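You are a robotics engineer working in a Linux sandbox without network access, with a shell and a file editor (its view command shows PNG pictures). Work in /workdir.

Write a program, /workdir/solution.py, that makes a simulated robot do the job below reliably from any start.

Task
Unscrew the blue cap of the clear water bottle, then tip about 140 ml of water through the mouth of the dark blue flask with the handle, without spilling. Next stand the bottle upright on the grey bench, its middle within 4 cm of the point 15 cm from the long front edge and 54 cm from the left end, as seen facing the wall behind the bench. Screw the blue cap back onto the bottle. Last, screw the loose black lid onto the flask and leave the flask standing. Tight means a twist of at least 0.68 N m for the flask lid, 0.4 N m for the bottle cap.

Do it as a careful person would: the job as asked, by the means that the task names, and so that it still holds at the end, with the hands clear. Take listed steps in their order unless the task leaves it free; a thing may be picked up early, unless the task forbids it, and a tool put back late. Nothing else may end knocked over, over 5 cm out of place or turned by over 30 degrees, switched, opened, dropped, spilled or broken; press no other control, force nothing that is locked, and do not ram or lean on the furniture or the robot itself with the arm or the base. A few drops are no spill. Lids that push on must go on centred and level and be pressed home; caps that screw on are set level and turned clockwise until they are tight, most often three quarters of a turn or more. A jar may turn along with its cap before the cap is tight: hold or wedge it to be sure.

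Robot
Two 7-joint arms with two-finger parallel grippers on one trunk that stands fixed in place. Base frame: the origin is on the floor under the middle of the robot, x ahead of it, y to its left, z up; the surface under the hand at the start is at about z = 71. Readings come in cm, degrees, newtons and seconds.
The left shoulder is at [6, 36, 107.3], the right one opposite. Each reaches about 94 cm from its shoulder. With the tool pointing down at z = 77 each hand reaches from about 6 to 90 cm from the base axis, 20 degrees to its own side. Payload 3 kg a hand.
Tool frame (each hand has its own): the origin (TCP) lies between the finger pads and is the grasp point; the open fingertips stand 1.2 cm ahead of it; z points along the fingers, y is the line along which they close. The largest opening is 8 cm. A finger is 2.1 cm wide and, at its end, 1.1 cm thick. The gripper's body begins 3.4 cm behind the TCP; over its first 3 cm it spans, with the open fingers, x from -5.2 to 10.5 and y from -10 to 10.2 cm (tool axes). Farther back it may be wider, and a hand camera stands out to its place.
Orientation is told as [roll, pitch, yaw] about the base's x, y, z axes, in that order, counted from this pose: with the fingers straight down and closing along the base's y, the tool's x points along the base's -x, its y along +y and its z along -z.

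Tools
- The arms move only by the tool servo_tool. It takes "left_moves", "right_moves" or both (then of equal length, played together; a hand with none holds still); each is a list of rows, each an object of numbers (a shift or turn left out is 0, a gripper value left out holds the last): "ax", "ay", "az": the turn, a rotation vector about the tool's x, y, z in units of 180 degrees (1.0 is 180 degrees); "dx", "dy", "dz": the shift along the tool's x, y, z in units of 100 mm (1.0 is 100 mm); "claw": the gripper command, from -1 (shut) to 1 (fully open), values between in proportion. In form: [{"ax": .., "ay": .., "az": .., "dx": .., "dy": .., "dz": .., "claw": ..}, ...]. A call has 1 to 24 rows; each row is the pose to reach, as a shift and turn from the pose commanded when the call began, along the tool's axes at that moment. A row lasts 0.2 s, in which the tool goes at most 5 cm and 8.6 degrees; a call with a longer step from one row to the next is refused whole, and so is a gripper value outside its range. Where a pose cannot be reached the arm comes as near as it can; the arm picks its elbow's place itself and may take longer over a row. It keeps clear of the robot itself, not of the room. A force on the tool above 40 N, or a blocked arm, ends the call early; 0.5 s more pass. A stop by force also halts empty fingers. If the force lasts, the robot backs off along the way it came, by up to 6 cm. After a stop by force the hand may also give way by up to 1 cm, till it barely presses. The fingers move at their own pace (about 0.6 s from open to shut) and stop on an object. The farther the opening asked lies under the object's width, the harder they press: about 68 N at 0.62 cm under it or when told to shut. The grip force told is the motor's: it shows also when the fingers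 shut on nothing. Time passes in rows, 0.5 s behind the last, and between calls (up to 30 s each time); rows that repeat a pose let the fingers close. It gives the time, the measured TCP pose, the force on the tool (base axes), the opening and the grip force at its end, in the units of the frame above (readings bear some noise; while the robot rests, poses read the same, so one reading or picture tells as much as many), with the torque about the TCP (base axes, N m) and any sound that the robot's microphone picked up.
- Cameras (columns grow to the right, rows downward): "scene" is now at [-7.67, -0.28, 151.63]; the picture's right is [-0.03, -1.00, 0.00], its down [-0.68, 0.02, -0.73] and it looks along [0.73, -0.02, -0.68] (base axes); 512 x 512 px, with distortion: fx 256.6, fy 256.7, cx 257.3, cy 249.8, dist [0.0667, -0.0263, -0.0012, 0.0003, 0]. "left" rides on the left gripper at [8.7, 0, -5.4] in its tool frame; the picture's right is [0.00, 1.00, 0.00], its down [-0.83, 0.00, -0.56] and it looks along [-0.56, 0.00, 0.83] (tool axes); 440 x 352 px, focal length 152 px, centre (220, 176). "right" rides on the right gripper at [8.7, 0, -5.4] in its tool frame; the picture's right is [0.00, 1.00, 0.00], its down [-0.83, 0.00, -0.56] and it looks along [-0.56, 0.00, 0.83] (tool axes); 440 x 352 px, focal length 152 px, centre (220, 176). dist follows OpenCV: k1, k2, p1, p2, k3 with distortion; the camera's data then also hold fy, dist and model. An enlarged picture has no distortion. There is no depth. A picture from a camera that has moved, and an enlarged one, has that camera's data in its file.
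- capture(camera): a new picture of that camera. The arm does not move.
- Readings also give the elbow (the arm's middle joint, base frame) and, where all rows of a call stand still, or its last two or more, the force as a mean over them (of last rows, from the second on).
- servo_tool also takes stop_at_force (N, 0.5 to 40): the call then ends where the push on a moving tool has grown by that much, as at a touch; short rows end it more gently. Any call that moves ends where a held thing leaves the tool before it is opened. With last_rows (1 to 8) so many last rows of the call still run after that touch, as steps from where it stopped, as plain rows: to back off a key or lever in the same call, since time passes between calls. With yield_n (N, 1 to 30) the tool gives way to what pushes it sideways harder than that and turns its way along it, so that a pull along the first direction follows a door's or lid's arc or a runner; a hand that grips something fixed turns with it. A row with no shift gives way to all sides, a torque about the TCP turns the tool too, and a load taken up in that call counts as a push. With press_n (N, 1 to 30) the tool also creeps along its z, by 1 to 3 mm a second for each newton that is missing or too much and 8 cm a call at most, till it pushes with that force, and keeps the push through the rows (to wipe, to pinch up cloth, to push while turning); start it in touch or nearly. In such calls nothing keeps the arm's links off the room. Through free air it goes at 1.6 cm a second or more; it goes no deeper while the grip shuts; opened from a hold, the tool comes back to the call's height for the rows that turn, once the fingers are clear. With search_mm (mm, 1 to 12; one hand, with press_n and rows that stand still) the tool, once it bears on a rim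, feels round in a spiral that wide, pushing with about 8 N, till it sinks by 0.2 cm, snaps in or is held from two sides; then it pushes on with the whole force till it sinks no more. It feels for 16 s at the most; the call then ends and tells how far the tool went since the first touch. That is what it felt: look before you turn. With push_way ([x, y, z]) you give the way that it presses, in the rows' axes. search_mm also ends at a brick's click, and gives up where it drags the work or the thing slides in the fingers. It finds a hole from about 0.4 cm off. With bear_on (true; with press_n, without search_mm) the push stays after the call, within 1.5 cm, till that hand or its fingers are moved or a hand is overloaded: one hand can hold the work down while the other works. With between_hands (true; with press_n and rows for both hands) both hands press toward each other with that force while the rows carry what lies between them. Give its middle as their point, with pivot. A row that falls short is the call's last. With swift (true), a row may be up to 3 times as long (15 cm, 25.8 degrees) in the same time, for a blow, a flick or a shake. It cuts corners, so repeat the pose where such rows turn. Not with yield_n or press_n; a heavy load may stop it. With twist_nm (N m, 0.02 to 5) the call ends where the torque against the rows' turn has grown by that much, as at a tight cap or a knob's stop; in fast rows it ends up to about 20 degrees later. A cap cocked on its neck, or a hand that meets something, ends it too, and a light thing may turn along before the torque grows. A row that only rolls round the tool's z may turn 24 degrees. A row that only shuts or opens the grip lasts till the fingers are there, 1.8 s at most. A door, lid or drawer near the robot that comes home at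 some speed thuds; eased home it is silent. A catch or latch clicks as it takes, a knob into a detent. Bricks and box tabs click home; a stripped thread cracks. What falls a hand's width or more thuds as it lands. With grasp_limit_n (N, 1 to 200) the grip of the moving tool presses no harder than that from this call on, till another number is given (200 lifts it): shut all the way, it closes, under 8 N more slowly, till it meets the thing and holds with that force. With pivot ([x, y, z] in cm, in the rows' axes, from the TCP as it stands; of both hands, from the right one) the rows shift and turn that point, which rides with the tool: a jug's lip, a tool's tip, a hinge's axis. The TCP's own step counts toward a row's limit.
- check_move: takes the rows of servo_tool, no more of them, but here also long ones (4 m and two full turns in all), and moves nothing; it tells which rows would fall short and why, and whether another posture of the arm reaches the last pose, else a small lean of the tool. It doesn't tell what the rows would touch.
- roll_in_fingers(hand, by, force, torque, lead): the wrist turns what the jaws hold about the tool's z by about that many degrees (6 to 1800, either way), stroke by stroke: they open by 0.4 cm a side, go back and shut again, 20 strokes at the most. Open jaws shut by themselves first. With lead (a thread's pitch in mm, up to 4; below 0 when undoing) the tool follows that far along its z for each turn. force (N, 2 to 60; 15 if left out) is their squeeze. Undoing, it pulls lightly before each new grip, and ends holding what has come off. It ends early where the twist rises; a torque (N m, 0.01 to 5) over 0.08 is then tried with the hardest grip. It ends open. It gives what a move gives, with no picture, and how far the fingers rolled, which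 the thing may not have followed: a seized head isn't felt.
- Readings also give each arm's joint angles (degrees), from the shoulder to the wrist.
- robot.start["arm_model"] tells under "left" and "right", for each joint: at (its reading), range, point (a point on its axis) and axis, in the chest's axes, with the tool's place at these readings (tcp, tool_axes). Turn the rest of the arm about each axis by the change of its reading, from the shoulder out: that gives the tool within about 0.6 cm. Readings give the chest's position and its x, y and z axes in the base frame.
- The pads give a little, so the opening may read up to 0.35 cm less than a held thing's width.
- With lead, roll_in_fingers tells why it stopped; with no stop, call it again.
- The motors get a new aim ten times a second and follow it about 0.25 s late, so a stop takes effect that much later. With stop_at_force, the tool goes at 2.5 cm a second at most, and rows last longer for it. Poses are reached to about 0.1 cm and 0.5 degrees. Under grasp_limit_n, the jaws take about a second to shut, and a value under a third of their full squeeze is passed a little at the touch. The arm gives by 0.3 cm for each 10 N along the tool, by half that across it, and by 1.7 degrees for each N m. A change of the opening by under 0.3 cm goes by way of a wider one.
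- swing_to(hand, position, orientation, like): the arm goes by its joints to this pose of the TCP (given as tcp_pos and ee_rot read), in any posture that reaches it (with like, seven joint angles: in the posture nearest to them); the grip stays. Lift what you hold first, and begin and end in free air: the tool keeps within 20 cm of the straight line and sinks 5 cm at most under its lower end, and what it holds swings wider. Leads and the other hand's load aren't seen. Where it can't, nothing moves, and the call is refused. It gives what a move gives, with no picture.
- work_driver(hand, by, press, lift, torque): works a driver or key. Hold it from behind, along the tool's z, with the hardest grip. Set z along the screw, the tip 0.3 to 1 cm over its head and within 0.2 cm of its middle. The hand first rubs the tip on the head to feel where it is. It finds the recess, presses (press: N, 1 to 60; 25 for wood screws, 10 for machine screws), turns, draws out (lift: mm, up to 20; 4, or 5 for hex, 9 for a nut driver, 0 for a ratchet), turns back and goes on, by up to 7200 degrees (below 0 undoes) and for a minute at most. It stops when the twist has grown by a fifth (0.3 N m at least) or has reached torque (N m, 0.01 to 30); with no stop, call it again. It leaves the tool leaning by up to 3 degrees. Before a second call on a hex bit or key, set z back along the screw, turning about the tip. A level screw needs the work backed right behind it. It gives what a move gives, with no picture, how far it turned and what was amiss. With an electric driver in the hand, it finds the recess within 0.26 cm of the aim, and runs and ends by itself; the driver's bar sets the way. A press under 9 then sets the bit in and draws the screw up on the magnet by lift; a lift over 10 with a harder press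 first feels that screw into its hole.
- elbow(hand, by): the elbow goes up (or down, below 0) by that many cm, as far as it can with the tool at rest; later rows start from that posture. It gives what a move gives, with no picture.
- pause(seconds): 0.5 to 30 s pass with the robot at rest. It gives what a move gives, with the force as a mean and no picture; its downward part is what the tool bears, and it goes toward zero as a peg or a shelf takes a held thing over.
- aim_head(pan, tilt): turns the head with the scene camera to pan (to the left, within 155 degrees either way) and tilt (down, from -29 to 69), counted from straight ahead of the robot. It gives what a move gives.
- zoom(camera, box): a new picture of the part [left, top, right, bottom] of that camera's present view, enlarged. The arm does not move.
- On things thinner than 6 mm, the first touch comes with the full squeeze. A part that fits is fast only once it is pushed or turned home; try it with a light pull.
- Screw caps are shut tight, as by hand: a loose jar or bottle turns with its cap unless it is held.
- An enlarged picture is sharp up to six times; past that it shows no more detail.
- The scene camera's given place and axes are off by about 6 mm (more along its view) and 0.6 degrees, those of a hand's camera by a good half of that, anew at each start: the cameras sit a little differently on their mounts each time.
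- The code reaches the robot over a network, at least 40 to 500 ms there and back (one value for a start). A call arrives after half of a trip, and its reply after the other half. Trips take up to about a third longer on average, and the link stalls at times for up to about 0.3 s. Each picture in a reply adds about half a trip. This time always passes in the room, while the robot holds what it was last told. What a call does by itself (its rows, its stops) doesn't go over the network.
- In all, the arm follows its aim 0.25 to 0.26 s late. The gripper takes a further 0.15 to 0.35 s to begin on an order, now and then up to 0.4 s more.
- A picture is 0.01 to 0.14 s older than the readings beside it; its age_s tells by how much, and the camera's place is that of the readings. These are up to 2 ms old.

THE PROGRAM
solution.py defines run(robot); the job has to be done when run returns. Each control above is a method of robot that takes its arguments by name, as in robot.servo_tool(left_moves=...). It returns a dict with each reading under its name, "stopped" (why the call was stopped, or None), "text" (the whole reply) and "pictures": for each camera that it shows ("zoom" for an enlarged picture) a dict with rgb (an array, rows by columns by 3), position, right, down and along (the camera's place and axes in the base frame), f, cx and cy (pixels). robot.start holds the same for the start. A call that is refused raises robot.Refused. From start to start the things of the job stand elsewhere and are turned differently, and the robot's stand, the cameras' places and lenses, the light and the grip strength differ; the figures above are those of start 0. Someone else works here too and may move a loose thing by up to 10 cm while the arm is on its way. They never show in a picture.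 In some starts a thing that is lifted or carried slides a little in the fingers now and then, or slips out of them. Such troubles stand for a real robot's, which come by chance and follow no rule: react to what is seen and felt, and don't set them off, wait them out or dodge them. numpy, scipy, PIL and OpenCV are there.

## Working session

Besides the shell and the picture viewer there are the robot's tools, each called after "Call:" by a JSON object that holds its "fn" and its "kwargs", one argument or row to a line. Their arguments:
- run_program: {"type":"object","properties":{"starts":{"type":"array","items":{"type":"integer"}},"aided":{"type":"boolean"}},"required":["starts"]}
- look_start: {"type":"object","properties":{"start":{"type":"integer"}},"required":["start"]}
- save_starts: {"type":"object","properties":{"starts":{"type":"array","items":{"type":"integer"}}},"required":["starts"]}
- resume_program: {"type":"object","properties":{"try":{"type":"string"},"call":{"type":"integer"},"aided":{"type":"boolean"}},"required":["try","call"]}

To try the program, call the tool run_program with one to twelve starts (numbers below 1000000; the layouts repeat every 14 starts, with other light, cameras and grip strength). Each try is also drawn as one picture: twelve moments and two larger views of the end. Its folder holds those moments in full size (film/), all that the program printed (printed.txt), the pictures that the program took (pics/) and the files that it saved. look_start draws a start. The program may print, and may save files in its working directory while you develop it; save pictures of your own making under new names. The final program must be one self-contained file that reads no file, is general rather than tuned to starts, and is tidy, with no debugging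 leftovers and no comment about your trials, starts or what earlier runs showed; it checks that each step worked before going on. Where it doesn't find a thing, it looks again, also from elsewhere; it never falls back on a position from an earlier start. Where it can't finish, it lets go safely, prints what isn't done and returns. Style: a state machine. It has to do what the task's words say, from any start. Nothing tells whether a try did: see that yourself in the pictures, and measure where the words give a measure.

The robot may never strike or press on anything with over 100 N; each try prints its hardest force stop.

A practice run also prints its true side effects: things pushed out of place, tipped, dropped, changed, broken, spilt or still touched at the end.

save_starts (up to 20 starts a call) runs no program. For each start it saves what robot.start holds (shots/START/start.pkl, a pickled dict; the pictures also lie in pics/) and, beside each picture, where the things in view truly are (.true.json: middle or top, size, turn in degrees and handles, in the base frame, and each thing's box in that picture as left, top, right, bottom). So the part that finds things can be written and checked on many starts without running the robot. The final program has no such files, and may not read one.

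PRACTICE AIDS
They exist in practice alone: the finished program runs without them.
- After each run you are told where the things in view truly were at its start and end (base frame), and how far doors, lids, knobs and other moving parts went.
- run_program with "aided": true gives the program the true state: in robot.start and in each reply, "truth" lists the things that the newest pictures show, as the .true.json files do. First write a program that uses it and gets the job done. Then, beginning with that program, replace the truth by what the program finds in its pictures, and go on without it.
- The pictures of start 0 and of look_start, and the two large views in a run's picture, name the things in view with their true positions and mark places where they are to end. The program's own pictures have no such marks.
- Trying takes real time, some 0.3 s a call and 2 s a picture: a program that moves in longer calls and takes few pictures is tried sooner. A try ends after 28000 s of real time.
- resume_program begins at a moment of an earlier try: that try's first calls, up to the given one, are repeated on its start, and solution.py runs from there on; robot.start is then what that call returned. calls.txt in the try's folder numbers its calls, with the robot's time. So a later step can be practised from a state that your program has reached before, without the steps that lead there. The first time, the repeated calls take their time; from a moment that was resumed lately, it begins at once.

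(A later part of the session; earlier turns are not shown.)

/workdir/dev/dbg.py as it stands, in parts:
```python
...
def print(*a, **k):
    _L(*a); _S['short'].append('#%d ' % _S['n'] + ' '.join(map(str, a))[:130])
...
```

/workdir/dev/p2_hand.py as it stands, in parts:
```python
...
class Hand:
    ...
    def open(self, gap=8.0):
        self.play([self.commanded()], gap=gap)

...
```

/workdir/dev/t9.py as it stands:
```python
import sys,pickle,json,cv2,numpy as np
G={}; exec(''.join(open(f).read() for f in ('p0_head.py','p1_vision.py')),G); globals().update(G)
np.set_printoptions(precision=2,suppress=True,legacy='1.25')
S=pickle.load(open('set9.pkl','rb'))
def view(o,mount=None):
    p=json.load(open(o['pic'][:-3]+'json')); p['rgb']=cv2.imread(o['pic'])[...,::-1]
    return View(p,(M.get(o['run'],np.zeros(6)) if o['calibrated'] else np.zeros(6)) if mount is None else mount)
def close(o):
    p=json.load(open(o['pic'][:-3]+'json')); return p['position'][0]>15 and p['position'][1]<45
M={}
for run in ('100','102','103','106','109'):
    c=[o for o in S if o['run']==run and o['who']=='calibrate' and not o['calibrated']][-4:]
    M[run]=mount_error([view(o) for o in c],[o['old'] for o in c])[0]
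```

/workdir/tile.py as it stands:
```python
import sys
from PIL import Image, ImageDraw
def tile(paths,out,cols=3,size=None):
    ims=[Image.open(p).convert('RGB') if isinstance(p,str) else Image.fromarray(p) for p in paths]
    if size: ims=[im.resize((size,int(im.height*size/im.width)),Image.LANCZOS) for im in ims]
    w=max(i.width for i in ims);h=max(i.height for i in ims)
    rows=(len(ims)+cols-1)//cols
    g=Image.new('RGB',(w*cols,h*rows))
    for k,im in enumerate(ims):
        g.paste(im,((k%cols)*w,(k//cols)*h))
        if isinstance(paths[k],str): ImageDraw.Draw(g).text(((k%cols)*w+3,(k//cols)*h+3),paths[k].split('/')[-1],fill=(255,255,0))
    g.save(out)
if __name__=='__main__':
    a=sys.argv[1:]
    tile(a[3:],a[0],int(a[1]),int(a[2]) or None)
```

```bash
cd /workdir; grep -B1 -A1 "NONE" runs/012_start206/log.txt runs/012_start211/log.txt -h | cut -c1-150; cat dev/t9e.py | head -30; grep -h "bench_corner" runs/012_start2*/log.txt | cut -c1-80
```

```text
99 t216 pour>weigh L0 seco=7 [64.95,6.67,91.81] az-55 t92.8 F[-0.05,0.05,-1.32] T0.01 g6.02/26 
   100 z35 see open bottle NONE yaw -58.0 tilt 93 true [55.72,-0.03,91.31]
101 t220 pour>tilt_to L15  [64.90,6.63,91.86] az-55 t93.5 F[-0.09,0.07,-1.08] T0.01 g6.02/25 
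--
   5 z1 see bottle [54.74,14.92,94.22] s1.00 a0.0 yaw 36.0 tilt 0 ERR [-0.56,-0.58,-0.08]
   6 z2 see flask NONE yaw 5.0 tilt 0 true [65.21,-3.68,88.00]
7 t11 survey>go_to_lookout R3  [47.99,-31.94,113.95] y0 l0.0 F[0.5,-0.6,0.0] T0.00 g7.99/0 
8 t12 survey>go_to_lookout L3  [51.98,53.99,116.07] az0 t90.0 F[0.3,-0.3,-0.1] T-0.01 g8.00/0 
   9 z3 see flask NONE yaw 5.0 tilt 0 true [65.21,-3.68,88.00]
   10 z4 see flask NONE yaw 5.0 tilt 0 true [65.21,-3.68,88.00]
   11 z5 see flask NONE yaw 5.0 tilt 0 true [65.21,-3.68,88.00]
12 t21 survey>go_to_lookout R7  [57.94,-13.95,117.96] y0 l0.1 F[-0.1,-1.0,-1.4] T0.02 g7.99/0 
13 t23 survey>go_to_lookout L7  [41.81,36.15,119.89] az45 t90.1 F[0.1,-0.5,-0.2] T0.00 g8.00/0 
   14 z6 see flask NONE yaw 5.0 tilt 0 true [65.21,-3.68,88.00]
   15 z7 see flask [66.00,-3.02,86.27] s0.93 a0.0 yaw 5.0 tilt 0 ERR [0.79,0.67,-1.73]
exec(open('t9.py').read())
import time
rng=np.random.default_rng(0); n=0; t=time.time()
SH={'flask':RIM,'lid':LID,'bottle':CAPPED,'open bottle':RING}
for o in S:
    if o['name'] not in SH or o['tilt']>3 or (o['name']=='lid' and o['right']['force']>5 if o['right'] else 0): continue
    sh=SH[o['name']]; v=view(o)
    for reach in (13,) if close(o) else (13,40):
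        near=o['true']+rng.uniform(-1,1,3)*[7,7,.1]
        f=best_fit(v,sh,search(v,sh,near,reach)); n+=1
        if f is None or apart(f.place,o['true'])>2: print(o['run'],o['n'],o['name'],o['who'],reach,o['pic'][-12:],o['share'],f and (f.place-o['true'],round(f.share,2)))
print(n,(time.time()-t)/n)
   bench_corner (array([37.09, 78.64, 71.  ]), 0.0)
   bench_corner (array([62.63, 73.17, 71.  ]), 0.0)
   bench_corner (array([42.78, 73.06, 71.  ]), 0.0)
   bench_corner (array([62.62, 72.87, 71.  ]), 0.0)
   bench_corner (array([47.09, 78.86, 71.  ]), 0.0)
   bench_corner (array([42.87, 77.81, 71.  ]), 0.0)
   bench_corner (array([47.81, 73.73, 71.  ]), 0.0)
   bench_corner (array([43.47, 73.3 , 71.  ]), -1.0)
   bench_corner (array([42.56, 73.42, 71.  ]), 0.0)
   bench_corner (array([48.17, 73.07, 71.  ]), 0.0)
   bench_corner (array([47.9 , 68.44, 71.  ]), 0.0)
   bench_corner (array([47.7 , 67.99, 71.  ]), 0.0)
```

```bash
cd /workdir; Z=($(ls runs/012_start211/pics/*_zoom.png)); python3 tile.py /tmp/a.png 3 420 ${Z[1]} ${Z[3]} ${Z[6]}; cat dev/t9.py | head -20
```

```text
import sys,pickle,json,cv2,numpy as np
G={}; exec(''.join(open(f).read() for f in ('p0_head.py','p1_vision.py')),G); globals().update(G)
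np.set_printoptions(precision=2,suppress=True,legacy='1.25')
S=pickle.load(open('set9.pkl','rb'))
def view(o,mount=None):
    p=json.load(open(o['pic'][:-3]+'json')); p['rgb']=cv2.imread(o['pic'])[...,::-1]
    return View(p,(M.get(o['run'],np.zeros(6)) if o['calibrated'] else np.zeros(6)) if mount is None else mount)
def close(o):
    p=json.load(open(o['pic'][:-3]+'json')); return p['position'][0]>15 and p['position'][1]<45
M={}
for run in ('100','102','103','106','109'):
    c=[o for o in S if o['run']==run and o['who']=='calibrate' and not o['calibrated']][-4:]
    M[run]=mount_error([view(o) for o in c],[o['old'] for o in c])[0]
```

View /tmp/a.png

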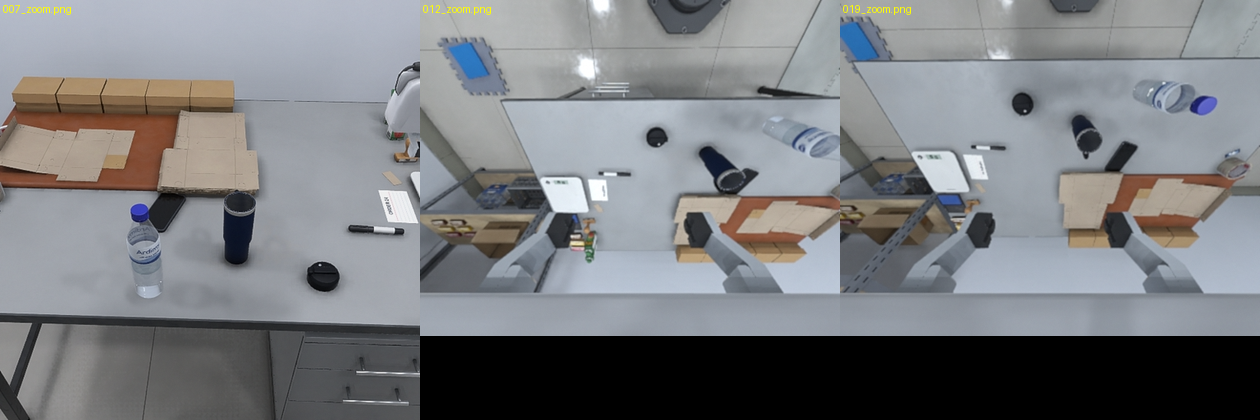

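```bash
cd /workdir/dev; cat > pf.py <<'EOF'
import re,glob,numpy as np
from scipy.optimize import least_squares
runs=[]
for f in sorted(glob.glob('../runs/012_*/log.txt')):
    T={int(l.split()[0]):float(l.split()[1]) for l in open(f[:-7]+'calls.txt') if re.match(r'\d+ [\d.]+ s',l)}
    ev=[];W=[]
    for l in open(f):
        m=re.match(r'(\d+) t\d+ (pour>tilt_to|pour>weigh|lift_bottle>weigh) L(\d+) (seco=(\d+))?.* t([\d.]+) F\[.*,(.*?)\]',l)
        if not m: continue
        n=int(m[1])
        if 'tilt_to' in m[2]:
            rows=int(m[3]); mv=rows-12 if rows>12 and float(m[6])>84 else rows
            ev.append((T[n]-0.2*rows-0.4,T[n]-0.2*rows-0.4+0.2*mv,float(m[6])))
        else: W.append((T[n]-int(m[5]),T[n],-float(m[7])))
    runs.append((ev,W))
def sim(ev,t1,c,p,k,th0,dt=.1):
    ts=np.arange(ev[0][0],t1+1,dt); xs=[ts[0]-1];ys=[0]
    for a,b,th in ev: xs+=[a,b]; ys+=[ys[-1],th]
    th=np.interp(ts,xs,ys); V=np.zeros(len(ts))
    for i in range(1,len(ts)): V[i]=V[i-1]+dt*c*(max(k*(th[i]-th0)-V[i-1],0)/30)**p
    return ts,V
def res(x):
    out=[]
    for j,(ev,W) in enumerate(runs):
        ts,V=sim(ev,W[-1][1],x[0],x[1],x[2],x[3]+x[5+j])
        for a,b,w in W:
            v=V[(ts>=a)&(ts<=b)].mean() if a>ts[0] else 0
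            out.append((x[4]-v*.00981-w)/(0.5/np.sqrt(10*(b-a))))
    return np.r_[out,x[5:]/.4]
r=least_squares(res,np.r_[10,1.5,22,86.5,2.6,np.zeros(len(runs))],diff_step=1e-3,x_scale=[1,.1,1,.3,.02]+[.3]*len(runs))
np.set_printoptions(precision=2,suppress=True); print(r.x,'rms',np.sqrt(np.mean(r.fun**2)),len(r.fun))
print([round(sim(ev,W[-1][1],*r.x[:3],r.x[3]+r.x[5+j])[1][-1]) for j,(ev,W) in enumerate(runs)]); print([W[0][2] for ev,W in runs])
EOF
python3 pf.py
```

```text
[ 0.59  3.47 22.81 85.59  2.58 -0.33 -0.03  0.07 -0.28  0.13 -0.02  0.04
  0.25 -0.14 -0.01  0.11  0.23] rms 0.768073287350736 87
[133, 144, 153, 146, 151, 146, 148, 138, 139, 150, 143, 148]
[2.61, 2.55, 2.54, 2.54, 2.55, 2.62, 2.6, 2.58, 2.6, 2.58, 2.61, 2.55]/workdir/dev/pf.py:20: RuntimeWarning: overflow encountered in scalar power
  for i in range(1,len(ts)): V[i]=V[i-1]+dt*c*(max(k*(th[i]-th0)-V[i-1],0)/30)**p
```

```bash
cd /workdir/dev; cat > ps.py <<'EOF'
import numpy as np
rng=np.random.default_rng(0)
def trial(c,p,k,th0,stop,gain,long,full_s,last,least,N=1500):
    out=[];TT=[]
    for _ in range(N//3):
        o=th0+rng.normal()*.35; V=0.; t=0
        def run(th,s):
            nonlocal V,t; acc=0; n=int(s/.25)
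            for i in range(n): V+=min(.25*c*(max(k*(th-o)-V,0)/30)**p,max(k*(th-o)-V,0)); acc+=V
            t+=s; return acc/n
        e0=rng.normal()*51/np.sqrt(10*full_s); tilt=87.0-e0/22; poured=0
        for rnd in range(3):
            if poured<140-12:
                while poured<140-stop:
                    tilt+=np.clip(gain*(140-poured)/22,least,2); th=tilt+rng.normal()*.3
                    s=3 if poured<140/3 else long
                    run(th,3.3); poured=run(th,s)+e0+rng.normal()*51/np.sqrt(10*s)
                run(th,.7); poured=V+e0+rng.normal()*51/np.sqrt(10*last)
        out.append(V); TT.append(t)
    return '%.0f±%.1f (%.0f..%.0f) t%.0f'%(np.mean(out),np.std(out),*np.percentile(out,[.5,99.5]),np.mean(TT))
for a in ((7,.6,7,20,8,.25),(12,.5,7,20,12,.25),(10,.5,10,30,15,.2),(10,.4,10,30,15,.15),(12,.5,10,30,15,.2),(8,.4,12,30,20,.1)):
    print(a,[trial(*m,*a) for m in ((.59,3.47,22.8,85.6),(8,1.5,22,86.6))])
EOF
python3 ps.py
```

```text
(7, 0.6, 7, 20, 8, 0.25) ['146±7.2 (129..165) t36', '143±7.5 (126..163) t38']
(12, 0.5, 7, 20, 12, 0.25) ['141±7.6 (124..162) t37', '139±7.2 (123..157) t39']
(10, 0.5, 10, 30, 15, 0.2) ['143±7.1 (128..162) t43', '140±6.9 (126..160) t47']
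(10, 0.4, 10, 30, 15, 0.15) ['141±6.6 (126..162) t51', '138±7.1 (123..156) t57']
(12, 0.5, 10, 30, 15, 0.2) ['142±7.0 (125..160) t43', '139±6.9 (125..160) t46']
(8, 0.4, 12, 30, 20, 0.1) ['141±6.4 (126..158) t57', '139±6.4 (125..158) t66']
```

```bash
cd /workdir; for s in 200 202 203 204 206 207 208 209 210 211; do f=runs/012_start$s/log.txt; y=$(grep "set_lid>set_on R3" $f | grep -o " y[0-9-]*"); echo -n "$s$y "; grep "see lid.*inright" $f | tail -1 | sed 's/.*\] s/s/; s/yaw [-0-9.]* //' | tr '\n' ' '; grep -B2 "take_lid>reach_down R1 gras" $f | grep -o "ERR.*" | tail -1; done; for s in 200 202 203 204 206 207; do grep "see cap.*inright" runs/012_start$s/log.txt | tail -1 | sed 's/.*\] s/s/; s/yaw [-0-9.]* //'; done
```

```text
200 y226 s0.61 a1.9 tilt 2 ERR [0.21,-0.04,0.02] inright [-0.11,0.05,2.01] ERR [0.00,-0.06,0.01]
202 y218 s0.56 a0.2 tilt 0 ERR [-0.09,-0.11,0.07] inright [-0.11,0.03,1.96] ERR [0.02,-0.03,0.14]
203 y208 s0.53 a1.0 tilt 0 ERR [-0.06,-0.05,0.12] inright [-0.26,-0.01,1.74] ERR [-0.06,-0.15,0.21]
204 y220 s0.69 a0.4 tilt 0 ERR [0.09,-0.03,0.11] inright [0.01,0.01,1.79] ERR [-0.02,-0.04,0.15]
206 y216 s0.53 a0.8 tilt 0 ERR [-0.01,-0.20,0.10] inright [-0.15,0.08,1.89] ERR [-0.09,-0.14,0.12]
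207 y218 s0.64 a0.2 tilt 0 ERR [0.05,0.18,-0.13] inright [0.05,-0.11,1.84] ERR [-0.09,-0.06,-0.13]
208 y219 s0.60 a0.7 tilt 0 ERR [0.07,-0.06,-0.00] inright [-0.01,-0.01,1.83] ERR [0.06,-0.11,0.04]
209 y215 s0.59 a0.4 tilt 0 ERR [-0.01,-0.15,-0.04] inright [-0.28,0.04,1.89] ERR [-0.01,-0.12,0.00]
210 y212 s0.68 a0.4 tilt 0 ERR [0.01,0.03,0.02] inright [0.04,-0.04,1.91] ERR [-0.01,0.00,0.08]
211 y212 s0.62 a0.7 tilt 0 ERR [0.04,0.03,0.04] inright [0.14,-0.03,1.83] ERR [-0.04,-0.01,0.09]
s1.00 a0.4 tilt 0 ERR [0.03,0.02,-0.09] inright [0.19,-0.03,-0.33]
s0.97 a1.1 tilt 0 ERR [-0.11,0.07,-0.06] inright [-0.19,0.00,-0.15]
s0.97 a1.4 tilt 0 ERR [-0.31,-0.02,-0.05] inright [0.03,-0.06,-0.23]
s0.97 a0.1 tilt 0 ERR [-0.23,0.08,0.04] inright [0.06,0.10,-0.43]
s0.97 a1.5 tilt 1 ERR [-0.01,-0.00,0.02] inright [0.08,-0.04,-0.23]
s0.97 a0.6 tilt 0 ERR [-0.01,0.01,-0.27] inright [0.02,-0.02,-0.14]
```

```bash
cd /workdir; ls; ls dev; wc -l dev/p*.py dev/dbg.py; cat dev/build.sh; cat dev/p0_head.py
```

```text
dev
pics
runs
shots
solution.py
start0
tile.py
build.sh
core0.py
dbg.py
e1.py
e2.py
e3.py
e4.py
k1.py
k2.py
k3.py
k4.py
kin.py
lg.sh
mall.sh
mock0.py
mock1.py
p0_head.py
p1_vision.py
p2_hand.py
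p3_job.py
p3_job_v1.txt
pf.py
ps.py
set9.pkl
set9.py
sh.py
t1.py
t2.py
t3.py
t4.py
t5.py
t6.py
t7.py
t9.py
t9a.py
t9b.py
t9c.py
t9d.py
t9e.py
x1.py
x2.py
x3.py
xcore.py
  125 dev/p0_head.py
  225 dev/p1_vision.py
  143 dev/p2_hand.py
  719 dev/p3_job.py
   32 dev/pf.py
   22 dev/ps.py
   75 dev/dbg.py
 1341 total
#!/bin/bash
cd /workdir/dev; cat p0_head.py p1_vision.py p2_hand.py p3_job.py "$@" > ../solution.py; python3 -m py_compile ../solution.py; rm -rf ../__pycache__
"""Open a water bottle, pour from it into a flask, and close both again.

The left hand holds the bottle and the flask from the side. The right hand works the cap and the
lid from above, and its camera does the fine measuring. Lengths are in cm, angles in degrees.
"""
from collections import Counter, namedtuple
from contextlib import suppress
from itertools import product

import cv2
import numpy as np
from scipy.optimize import least_squares
from scipy.spatial.transform import Rotation

POUR_ML = 140.0
GOAL_FROM_FRONT, GOAL_FROM_LEFT = 15.0, 54.0
BENCH = 71.0

UP = np.array([0.0, 0.0, 1.0])
DOWN = np.diag([-1.0, 1.0, -1.0])           # the tool's axes with the fingers straight down
SHOULDER = np.array([6.0, -36.0, 107.3])    # of the right arm


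# ---------------------------------------------------------------- geometry

def unit(v):
    v = np.asarray(v, float)
    return v / np.linalg.norm(v, axis=-1, keepdims=True)


def rot(axis, degrees):
    return Rotation.from_rotvec(unit(axis) * np.radians(degrees)).as_matrix()


def heading(degrees):
    a = np.radians(degrees)
    return np.stack([np.cos(a), np.sin(a), np.zeros_like(a)], axis=-1)


def bearing(v):
    return float(np.degrees(np.arctan2(v[1], v[0])))


def wrap(degrees, middle=0.0):
    return (degrees - middle + 180.0) % 360.0 - 180.0 + middle


def apart(a, b):
    """The distance of two points as seen from above."""
    return float(np.hypot(a[0] - b[0], a[1] - b[1]))


def at_height(p, z):
    return np.array([p[0], p[1], z])


def from_above(yaw, lean=0.0):
    """Tool axes with the fingers down, leaning toward yaw; the camera looks that way."""
    return rot(UP, yaw) @ rot([0, 1, 0], -lean) @ DOWN


def from_side(yaw, roll=0.0):
    """Tool axes with the fingers level and pointing to yaw; unrolled, the camera is on top."""
    return rot(heading(yaw), roll) @ np.column_stack([UP, heading(yaw - 90), heading(yaw)])


def yaw_of(R):
    """The yaw of a tool that comes from above."""
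    return bearing(R[:, 1]) - 90.0


def swivel(p, R):
    """How far the right hand is turned from looking away from its shoulder."""
    return wrap(yaw_of(R) - bearing(p - SHOULDER), 45.0)


def in_reach(p, R):
    """Whether the right arm is long enough for this pose."""
    to_wrist = p - 20.7 * R[:, 2] - SHOULDER
    along = to_wrist @ R[:, 2]
    return np.hypot(along, np.linalg.norm(to_wrist - along * R[:, 2]) - 8.8) < 70.3


def drawn_in(p, R):
    """The point p, drawn toward the right shoulder as far as the arm needs."""
    while not in_reach(p, R) and apart(p, SHOULDER) > 40:
        p = p - 0.5 * heading(bearing(p - SHOULDER))
    return p


def stroke(p, lean):
    """The least and the greatest yaw of the right hand, leaning so, as it turns a thing at p."""
    away = bearing(p - SHOULDER)
    if lean == 0:
        return (away - 90, away + 180) if in_reach(p + UP, from_above(away)) else (away, away)
    half = max([0] + [y for y in range(0, 71, 5) if in_reach(p + UP, from_above(away + y, lean))])
    return max(away - half, lean - 50.0), away + half      # any lower, and the wrist nears the left arm


def least_lean(points):
    """The least lean that leaves the right hand a long stroke at all these points, or None."""
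    spans = {lean: min(np.ptp(stroke(p, lean)) for p in points) for lean in (0, 20, 30, 40, 48)}
    lean = max(spans, key=lambda lean: min(spans[lean], 110))
    return lean if spans[lean] >= 70 else None


# The open hand as balls (x, y, z, radius) in its tool frame.
HAND_BALLS = np.array([(0, y, 0.2, 1.1) for y in (-4.5, 4.5)] + [(0, y, -2.3, 1.3) for y in (-5.3, 5.3)]
                      + [(0, y, z, 3.0) for y in (-7.4, -3.7, 0, 3.7, 7.4) for z in (-6.2, -8.5)]
                      + [(8.9, 0, -6, 2.0), (5.5, 0, -8, 1.3), (0, 0, -14, 6.0), (0, 0, -20, 6.0)])


def clearance(p, R, posts):
    """The least gap between the open hand and upright posts, each given as (top, radius)."""
    balls = p + HAND_BALLS[:, :3] @ R.T
    gaps = [np.hypot(np.maximum(np.linalg.norm((balls - top)[:, :2], axis=1) - radius, 0),
                     np.maximum(balls[:, 2] - top[2], 0)) - HAND_BALLS[:, 3] for top, radius in posts]
    return float(np.min(gaps))


def eased(steps):
    """Shares of a way that is this many full steps long, with a gentle start and end."""
    count = np.arange(int(steps) + 3)
    sizes = np.minimum(np.minimum(count + 1, len(count) - count), 3)
    return np.cumsum(sizes) / sizes.sum()
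```

```bash
cd /workdir; cat dev/p1_vision.py
```

```text
# ---------------------------------------------------------------- seeing

# A round thing: its outline is that of these circles (radius, height over its reference point), and
# it shows its feature at one of these insets from the outline. It counts as seen when the given
# share of the outline lies on edges of the feature.
Shape = namedtuple('Shape', 'circles feature insets share')
RIM = Shape(((3.27, 0.0),), 'dark', (0.12, 0.6), 0.8)                           # from the flask's mouth
LID = Shape(((3.48, 0.0), (3.48, 1.8), (3.07, 2.62)), 'dark', (0.6,), 0.6)      # from the lid's foot
CAP = Shape(((1.63, -1.33), (1.63, -0.1), (1.54, 0.0)), 'blue', (0.6,), 0.7)    # from the cap's top
CAPPED = Shape(((1.62, -1.85),) + CAP.circles, 'blue', (0.6,), 0.75)            # the cap and the ring
RING = Shape(((1.63, -0.06), (1.63, 0.06)), 'blue', (0.12,), 0.7)               # the ring on the open neck

Fit = namedtuple('Fit', 'place axis share')


def camera_of(picture):
    return np.array(picture['position']), np.column_stack([picture['right'], picture['down'], picture['along']])


class View:
    """An enlarged picture with its camera, corrected by the known error of the camera's mount."""

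    def __init__(self, picture, mount):
        self.given = camera_of(picture)
        self.position, self.axes = self.mounted(mount)
        self.f, self.centre = picture['f'], np.array([picture['cx'], picture['cy']]) - 0.5
        r, g, b = np.moveaxis(cv2.GaussianBlur(picture['rgb'].astype(np.float32), (0, 0), 0.8), 2, 0)
        self.size = np.array(r.shape[::-1])
        self.features = {'dark': -np.log((r + g + b) / 3 + 25) / 0.45,
                         'blue': (b - np.maximum(r, g) - 0.5 * np.abs(g - r)) / (b + 25) / 0.22}

    def mounted(self, mount):
        position, axes = self.given
        return position + axes @ mount[:3], axes @ Rotation.from_rotvec(mount[3:]).as_matrix()

    def project(self, points):
        d = (points - self.position) @ self.axes
        return self.centre + self.f * d[..., :2] / np.maximum(d[..., 2:], 1e-3)

    def shows(self, pixels):
        return ((pixels >= 1) & (pixels <= self.size - 2)).all(axis=-1)

    def sample(self, feature, pixels):
        """The feature at these pixels; a step of 1 is a plain edge."""
        flat = np.clip(pixels, -9, 9999).reshape(-1, pixels.shape[-2], 2).astype(np.float32)
        parts = [cv2.remap(self.features[feature], flat[i:i + 30000], None, cv2.INTER_LINEAR,
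                           borderMode=cv2.BORDER_REPLICATE) for i in range(0, len(flat), 30000)]
        return np.concatenate(parts).reshape(pixels.shape[:-1])

    def contrast(self, feature, inside, outside):
        """How much more of the feature the inside points show than their partners: -1 to 1."""
        a, b = self.project(inside), self.project(outside)
        step = np.clip(self.sample(feature, a) - self.sample(feature, b), -1.0, 1.0)
        return np.where(self.shows(a) & self.shows(b), step, 0.0)


def search(view, shape, middle, reach, plane=np.eye(3)[:2], axis=UP):
    """The best few matches of a shape on a grid round middle, in the plane of two given ways."""
    step = 0.1 if reach < 6 else 0.2 if reach < 15 else 0.5
    line = np.arange(-reach, reach + step / 2, step)
    places = middle + np.stack(np.meshgrid(line, line), axis=-1).reshape(-1, 2) @ plane
    places = places[view.shows(view.project(places))]
    if not len(places):
        return []
    away = unit(np.cross(axis, np.cross(places - view.position, axis)) + 1e-9)[:, None]
    angles = np.radians(np.arange(7.5, 360, 15))[:, None]
    outward = np.cos(angles) * away + np.sin(angles) * np.cross(axis, away)
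    radii, heights = np.array(shape.circles).T
    edge = places[:, None] + np.where(np.cos(angles) > 0, heights.max(), heights.min()) * axis + radii.max() * outward
    doubt = np.zeros(len(places))
    if shape is RIM and reach > 15:     # from afar, the dark wall under it tells the rim from the lid
        wall = view.project(places[:, None] - 2.0 * away - np.array([[5.0], [8.0], [11.0], [14.0]]) * UP)
        light = np.percentile(view.sample('dark', view.project(edge + 1.7 * outward)), 25, axis=1)[:, None]
        doubt = 0.15 * ((view.sample('dark', wall) - light < 1.0) & view.shows(wall)).sum(axis=1)
    matches = []
    for inset in shape.insets:
        if inset < 0.3:                 # a thin band stands out on both sides
            bands = [edge - (inset + off) * outward for off in ((0.0,) if step < 0.15 else (-0.1, 0.0, 0.1))]
            score = np.max([sum(view.contrast(shape.feature, band, band + side * outward) for side in (-0.2, 0.2)) / 2
                            for band in bands], axis=0)
        else:
            score = view.contrast(shape.feature, edge - inset * outward, edge + 0.45 * outward)
        score = score.mean(axis=1) - doubt
        for _ in range(3):
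            if score.max() > 0.25:
                matches.append((score.max(), places[np.argmax(score)]))
                score[np.linalg.norm(places - matches[-1][1], axis=1) < radii.max()] = 0.0
    return [place for _, place in sorted(matches, key=lambda match: -match[0])]


def outline(pixels, count=120):
    """Evenly spread points on the convex outline of these pixels, and their outward normals."""
    hull = cv2.convexHull(pixels.astype(np.float32))[:, 0].astype(float)
    edges = np.roll(hull, -1, axis=0) - hull
    lengths = np.linalg.norm(edges, axis=1)
    ends = np.cumsum(lengths)
    marks = (np.arange(count) + 0.5) * ends[-1] / count
    k = np.searchsorted(ends, marks)
    points = hull[k] + edges[k] * (1 - (ends[k] - marks) / lengths[k])[:, None]
    normals = unit(edges[k][:, ::-1] * [1, -1])
    return points, normals * np.sign(((points - hull.mean(axis=0)) * normals).sum())


def fit(view, shape, place, axis=UP, hinge=None, pinch=None, slack=0.5, depth_slack=0.5):
    """Fits the shape's outline to the picture's edges, within about slack of the given place.

    The shape may also turn about the line hinge, and be pressed oval along the line pinch.
    """
    ray = unit(place - view.position)
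    scale = view.f / max((place - view.position) @ view.axes[:, 2], 1.0)
    side = unit(np.cross(axis, [0.6, 0.8, 0.01]))
    circle = heading(np.arange(0.0, 360.0, 4.0)) @ np.array([side, np.cross(axis, side), axis])
    model = np.concatenate([r * circle + h * axis for r, h in shape.circles])

    def turn(x):
        return np.eye(3) if hinge is None else rot(hinge, 20 * x[3])

    def drawn(x):
        pressed = model if pinch is None else model - 0.2 * x[4] * np.outer(model @ pinch, pinch)
        return view.project(place + x[:3] + pressed @ turn(x).T)

    def misses(x, normals, reached):
        return (normals @ drawn(x).T).max(axis=1) - reached

    def cost(x, normals, reached, give):
        miss = misses(x, normals, reached) / give
        return np.r_[miss / np.sqrt(1 + miss ** 2), x[:3] @ ray / depth_slack, x[:3] / 2, x[3:]]

    x = np.zeros(5)
    for width in (slack, 0.6 * slack, 0.15, 0.08):
        points, normals = outline(drawn(x))
        points, normals = points[view.shows(points)], normals[view.shows(points)]
        if len(points) < 30:
            return Fit(place, axis, 0.0)
        span = max(width * scale, 2.5)
        offsets = np.arange(-span - 1.5, span + 1.6, 0.25)
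        profile = view.sample(shape.feature, points[:, None] + offsets[:, None] * normals[:, None])
        drop = profile[:, :-12] - profile[:, 12:]
        if shape is RIM and scale > 12:     # a bright line shows inside the rim: take the outer plain edge
            peaks = drop >= cv2.dilate(drop, np.ones((1, 9)))
            best = np.argmax(peaks * (np.minimum(drop, 0.6) + 0.1 * offsets[6:-6] / span), axis=1)
        else:
            best = np.argmax(drop * (1 - 0.4 * (offsets[6:-6] / span) ** 2), axis=1)
        strong = drop[np.arange(len(best)), best] > 0.3
        if strong.sum() < 20:
            return Fit(place, axis, 0.0)
        normals = normals[strong]
        reached = (points[strong] * normals).sum(axis=1) + offsets[6:-6][best[strong]]
        x = least_squares(cost, x, args=(normals, reached, max(span / 4, 0.8)), x_scale=0.1, max_nfev=12).x
    on_edge = np.abs(misses(x, normals, reached)) < max(0.06 * scale, 1.0)
    return Fit(place + x[:3], turn(x) @ axis, on_edge.sum() / 120)


def best_fit(view, shape, guesses, share=None, **options):
    """The fit with the most outline on edges, or None if none has enough."""
    best = None
    for guess in guesses:
        for slack in (0.5, 0.2):
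            found = fit(view, shape, guess, slack=slack, **options)
            if found.share >= (best.share if best else share or shape.share):
                best = found
            if found.share > 0.95:
                return found
    return best


def mount_error(views, places):
    """From sightings of one still thing: the camera's error on its mount, the thing's place, the worst misfit."""
    seen = [(p - v.position) @ v.axes for v, p in zip(views, places)]

    def misses(x):
        out = []
        for view, s in zip(views, seen):
            position, axes = view.mounted(x[:6])
            miss, ray = (x[6:9] - position) @ axes - s * (1 + x[9]), unit(s)
            out.append(np.r_[(miss - (miss @ ray) * ray) / 0.015, miss @ ray / 0.08])
        return np.concatenate(out)

    spread = np.array([0.3, 0.3, 0.3, 0.006, 0.006, 0.006])
    x = least_squares(lambda x: np.r_[misses(x), x[:6] / spread, x[9] / 0.005],
                      np.r_[np.zeros(6), np.mean(places, axis=0), 0.0], x_scale='jac').x
    return x[:6], x[6:9], float(np.abs(misses(x)).max())


def handle_bearing(views, mouth):
    """The way that the flask's handle points, or None if it doesn't stand out."""
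    bearings = np.arange(-180.0, 180.0, 3.0)
    out, across = heading(bearings)[:, None], heading(bearings + 90)[:, None]
    radii, depths = np.array([[4.4, 2.0], [5.2, 2.0], [6.0, 2.2], [6.8, 3.2], [6.8, 4.5], [6.8, 6.0]]).T[..., None]
    tube = mouth + radii * out - depths * UP
    score = np.zeros(len(bearings))
    for view in views:
        for aside in (across, UP, unit(out + UP)):
            both = [view.contrast('dark', tube, tube + s * 1.4 * aside) for s in (-1, 1)]
            score += np.maximum(np.minimum(*both), 0.0).mean(axis=1)
    score = sum(np.roll(score, k) for k in (-1, 0, 1)) / 3 / len(views)
    best = int(np.argmax(score))
    rival = score[np.abs(wrap(bearings - bearings[best])) > 30].max()
    return float(bearings[best]) if score[best] > max(0.2, 1.5 * rival) else None


def first_edge(view, start, way, offsets):
    """Going from start along way on the bench: (how far, how plain) the first straight edge across it is."""
    steps = np.arange(0.0, 80.0, 0.2)
    pixels = view.project(start + steps[:, None] * heading(way) + offsets[:, None, None] * heading(way - 90))
    dark, shown = view.sample('dark', pixels), view.shows(pixels)
    change = np.abs(dark[:, 3:] - dark[:, :-3]) * (shown[:, 3:] & shown[:, :-3])
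    plain = np.percentile(cv2.dilate(change, np.ones((1, 3))), 30, axis=0)
    hits = np.flatnonzero(plain > 0.3)
    if not len(hits):
        return None, 0.0
    return steps[hits[0]] + 0.5, np.percentile(change[:, hits[0]:hits[0] + 10], 30, axis=0).max()


def bench_corner(view, inside):
    """From a point on the bench: its front left corner and the bearing of its depth, or None."""
    tries = [(first_edge(view, inside, yaw + 180, np.arange(8.0, 34.0)), yaw) for yaw in np.arange(-10.0, 10.1, 1.0)]
    (front, plain), yaw = max(tries, key=lambda t: t[0][1])
    if front is None:
        return None
    on_edge = inside - front * heading(yaw) + 10.0 * heading(yaw + 90)
    left, _ = first_edge(view, on_edge, yaw + 90, np.arange(2.0, 20.0))
    return None if left is None else (on_edge + left * heading(yaw + 90), yaw)
```

```bash
cd /workdir; cat dev/p2_hand.py
```

```text
# ---------------------------------------------------------------- moving

class Setback(Exception):
    """A step did not work out, and is to be tried anew."""


class Stuck(Exception):
    """The job can't go on."""


class Rig:
    """The robot, with its latest readings and its cameras."""

    def __init__(self, robot):
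        self.robot, self.now = robot, robot.start
        self.lenses = dict(robot.start['pictures'])
        self.mounts = {camera: np.zeros(6) for camera in self.lenses}
        self.hands = {side: Hand(self, side) for side in ('left', 'right')}

    def call(self, control, **arguments):
        reply = getattr(self.robot, control)(**arguments)
        if 'left_tcp_pos' in reply:
            self.now = reply
        return reply

    def aim_head(self, pan, tilt):
        self.call('aim_head', pan=pan, tilt=tilt)
        self.lenses['scene'] = self.call('capture', camera='scene')['pictures']['scene']

    def look(self, camera, point, radius):
        """An enlarged view of a ball of this radius round the point."""
        lens = self.lenses[camera]
        position, axes = camera_of(lens) if camera == 'scene' else self.hands[camera].camera()
        d = (point - position) @ axes
        depth = max(d[2], 1.0)
        size = np.array(lens['rgb'].shape[1::-1], float)
        half = size * np.clip(lens['f'] * radius * np.linalg.norm(d) / depth ** 2 / size[1], 1 / 12, 1 / 2)
        middle = np.clip(np.array([lens['cx'], lens['cy']]) + lens['f'] * d[:2] / depth, half, size - half)
        reply = self.call('zoom', camera=camera, box=[int(v) for v in np.r_[middle - half, middle + half]])
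        return View(reply['pictures']['zoom'], self.mounts[camera])


class Hand:
    """One arm, moved to poses (TCP, tool axes) in the base frame."""

    def __init__(self, rig, side):
        self.rig, self.side = rig, side
        (p, R), (position, axes) = self.pose(), camera_of(rig.lenses[side])
        self.camera_in_tool = R.T @ (position - p), R.T @ axes
        self.aimed = None       # where the latest rows ended, if nothing cut them short

    def read(self, name):
        return self.rig.now[f'{self.side}_{name}']

    def pose(self):
        turn = Rotation.from_euler('xyz', self.read('ee_rot'), degrees=True).as_matrix()
        return np.array(self.read('tcp_pos')), turn @ DOWN

    def commanded(self):
        """The pose that the rows count from; the arm misses it a little at each move."""
        p, R = self.pose()
        if self.aimed is not None and np.linalg.norm(self.aimed - p) < 0.3:
            p = p + 0.7 * (self.aimed - p)
        return p, R

    def camera(self):
        p, R = self.pose()
        return p + R @ self.camera_in_tool[0], R @ self.camera_in_tool[1]

    def holds(self, least, most):
        return least < self.read('finger_gap') < most and self.read('grip_force') > 5

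    def weight(self):
        """What the hand bore, in N, over the standing rows of the latest call."""
        return -self.read('mean force')[2]

    def play(self, poses, gap=None, **options):
        """Goes through the poses; tells whether the stop that the options ask for came first."""
        p0, R0 = self.commanded()
        self.aimed = None
        for part in np.array_split(np.arange(len(poses)), -(-len(poses) // 24)):
            rows = []
            for p, R in (poses[i] for i in part):
                values = np.r_[R0.T @ (p - p0) / 10, Rotation.from_matrix(R0.T @ R).as_rotvec() / np.pi]
                rows.append(dict(zip(('dx', 'dy', 'dz', 'ax', 'ay', 'az'), map(float, values))))
                if gap is not None:
                    rows[-1]['claw'] = gap / 4 - 1
            stopped = self.rig.call('servo_tool', **{f'{self.side}_moves': rows}, **options)['stopped']
            if stopped and not {'stop_at_force', 'twist_nm', 'search_mm'} & set(options):
                raise Setback(stopped)
            if stopped:
                return True
            p0, R0 = poses[part[-1]]
        if 'press_n' not in options:
            self.aimed = p0
        return False

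    def move(self, p=None, R=None, step=4.5, **options):
        """Goes straight to a pose; the right hand turns the way that its wrist allows."""
        p0, R0 = self.commanded()
        p, R = p0 if p is None else p, R0 if R is None else R
        spin = 0.0
        if self.side == 'right':
            spin = swivel(p, R) - swivel(p0, R0) + wrap(bearing(p - SHOULDER) - bearing(p0 - SHOULDER))
        rest = Rotation.from_matrix(rot(UP, -spin) @ R @ R0.T).as_rotvec()
        steps = max(np.linalg.norm(p - p0) / step, (abs(spin) + np.degrees(np.linalg.norm(rest))) / 8)
        stopped = self.play([(p0 + (p - p0) * s, rot(UP, spin * s) @ Rotation.from_rotvec(rest * s).as_matrix() @ R0)
                             for s in eased(steps)], **options)
        if not stopped and np.linalg.norm(self.pose()[0] - p) > max(0.8, step / 2):
            raise Setback(f'the {self.side} hand fell short of its aim')
        return stopped

    def shift(self, by, **options):
        return self.move(self.commanded()[0] + by, **options)

    def rise(self, height):
        p, R = self.pose()
        if p[2] < height - 0.5:
            self.move(drawn_in(at_height(p, height), R) if self.side == 'right' else at_height(p, height))

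    def travel(self, p, R, height):
        """Goes to a pose over the things on the bench, at this height or more."""
        self.rise(height)
        if p[2] < height - 0.5:
            above = at_height(p, height)
            self.move(drawn_in(above, R) if self.side == 'right' else above, R)
        self.move(p, R)

    def turn(self, centre, degrees, rise=0.0, pace=8.0, **options):
        """Turns about the upright line through centre, counter-clockwise as seen from above."""
        p0, R0 = self.commanded()
        only_rolls = R0[2, 2] < -np.cos(np.radians(1.3)) and apart(p0, centre) < 0.3
        count = int(abs(degrees) / (pace if only_rolls else 8.0)) + 1
        turns = [(rot(UP, degrees * s), rise * s) for s in np.arange(1, count + 1) / count]
        return self.play([(centre + T @ (p0 - centre) + h * UP, T @ R0) for T, h in turns], **options)

    def open(self, gap=8.0):
        self.play([self.commanded()], gap=gap)

    def shut(self, force=200.0):
        self.play([self.commanded()], gap=0.0, grasp_limit_n=force)
```

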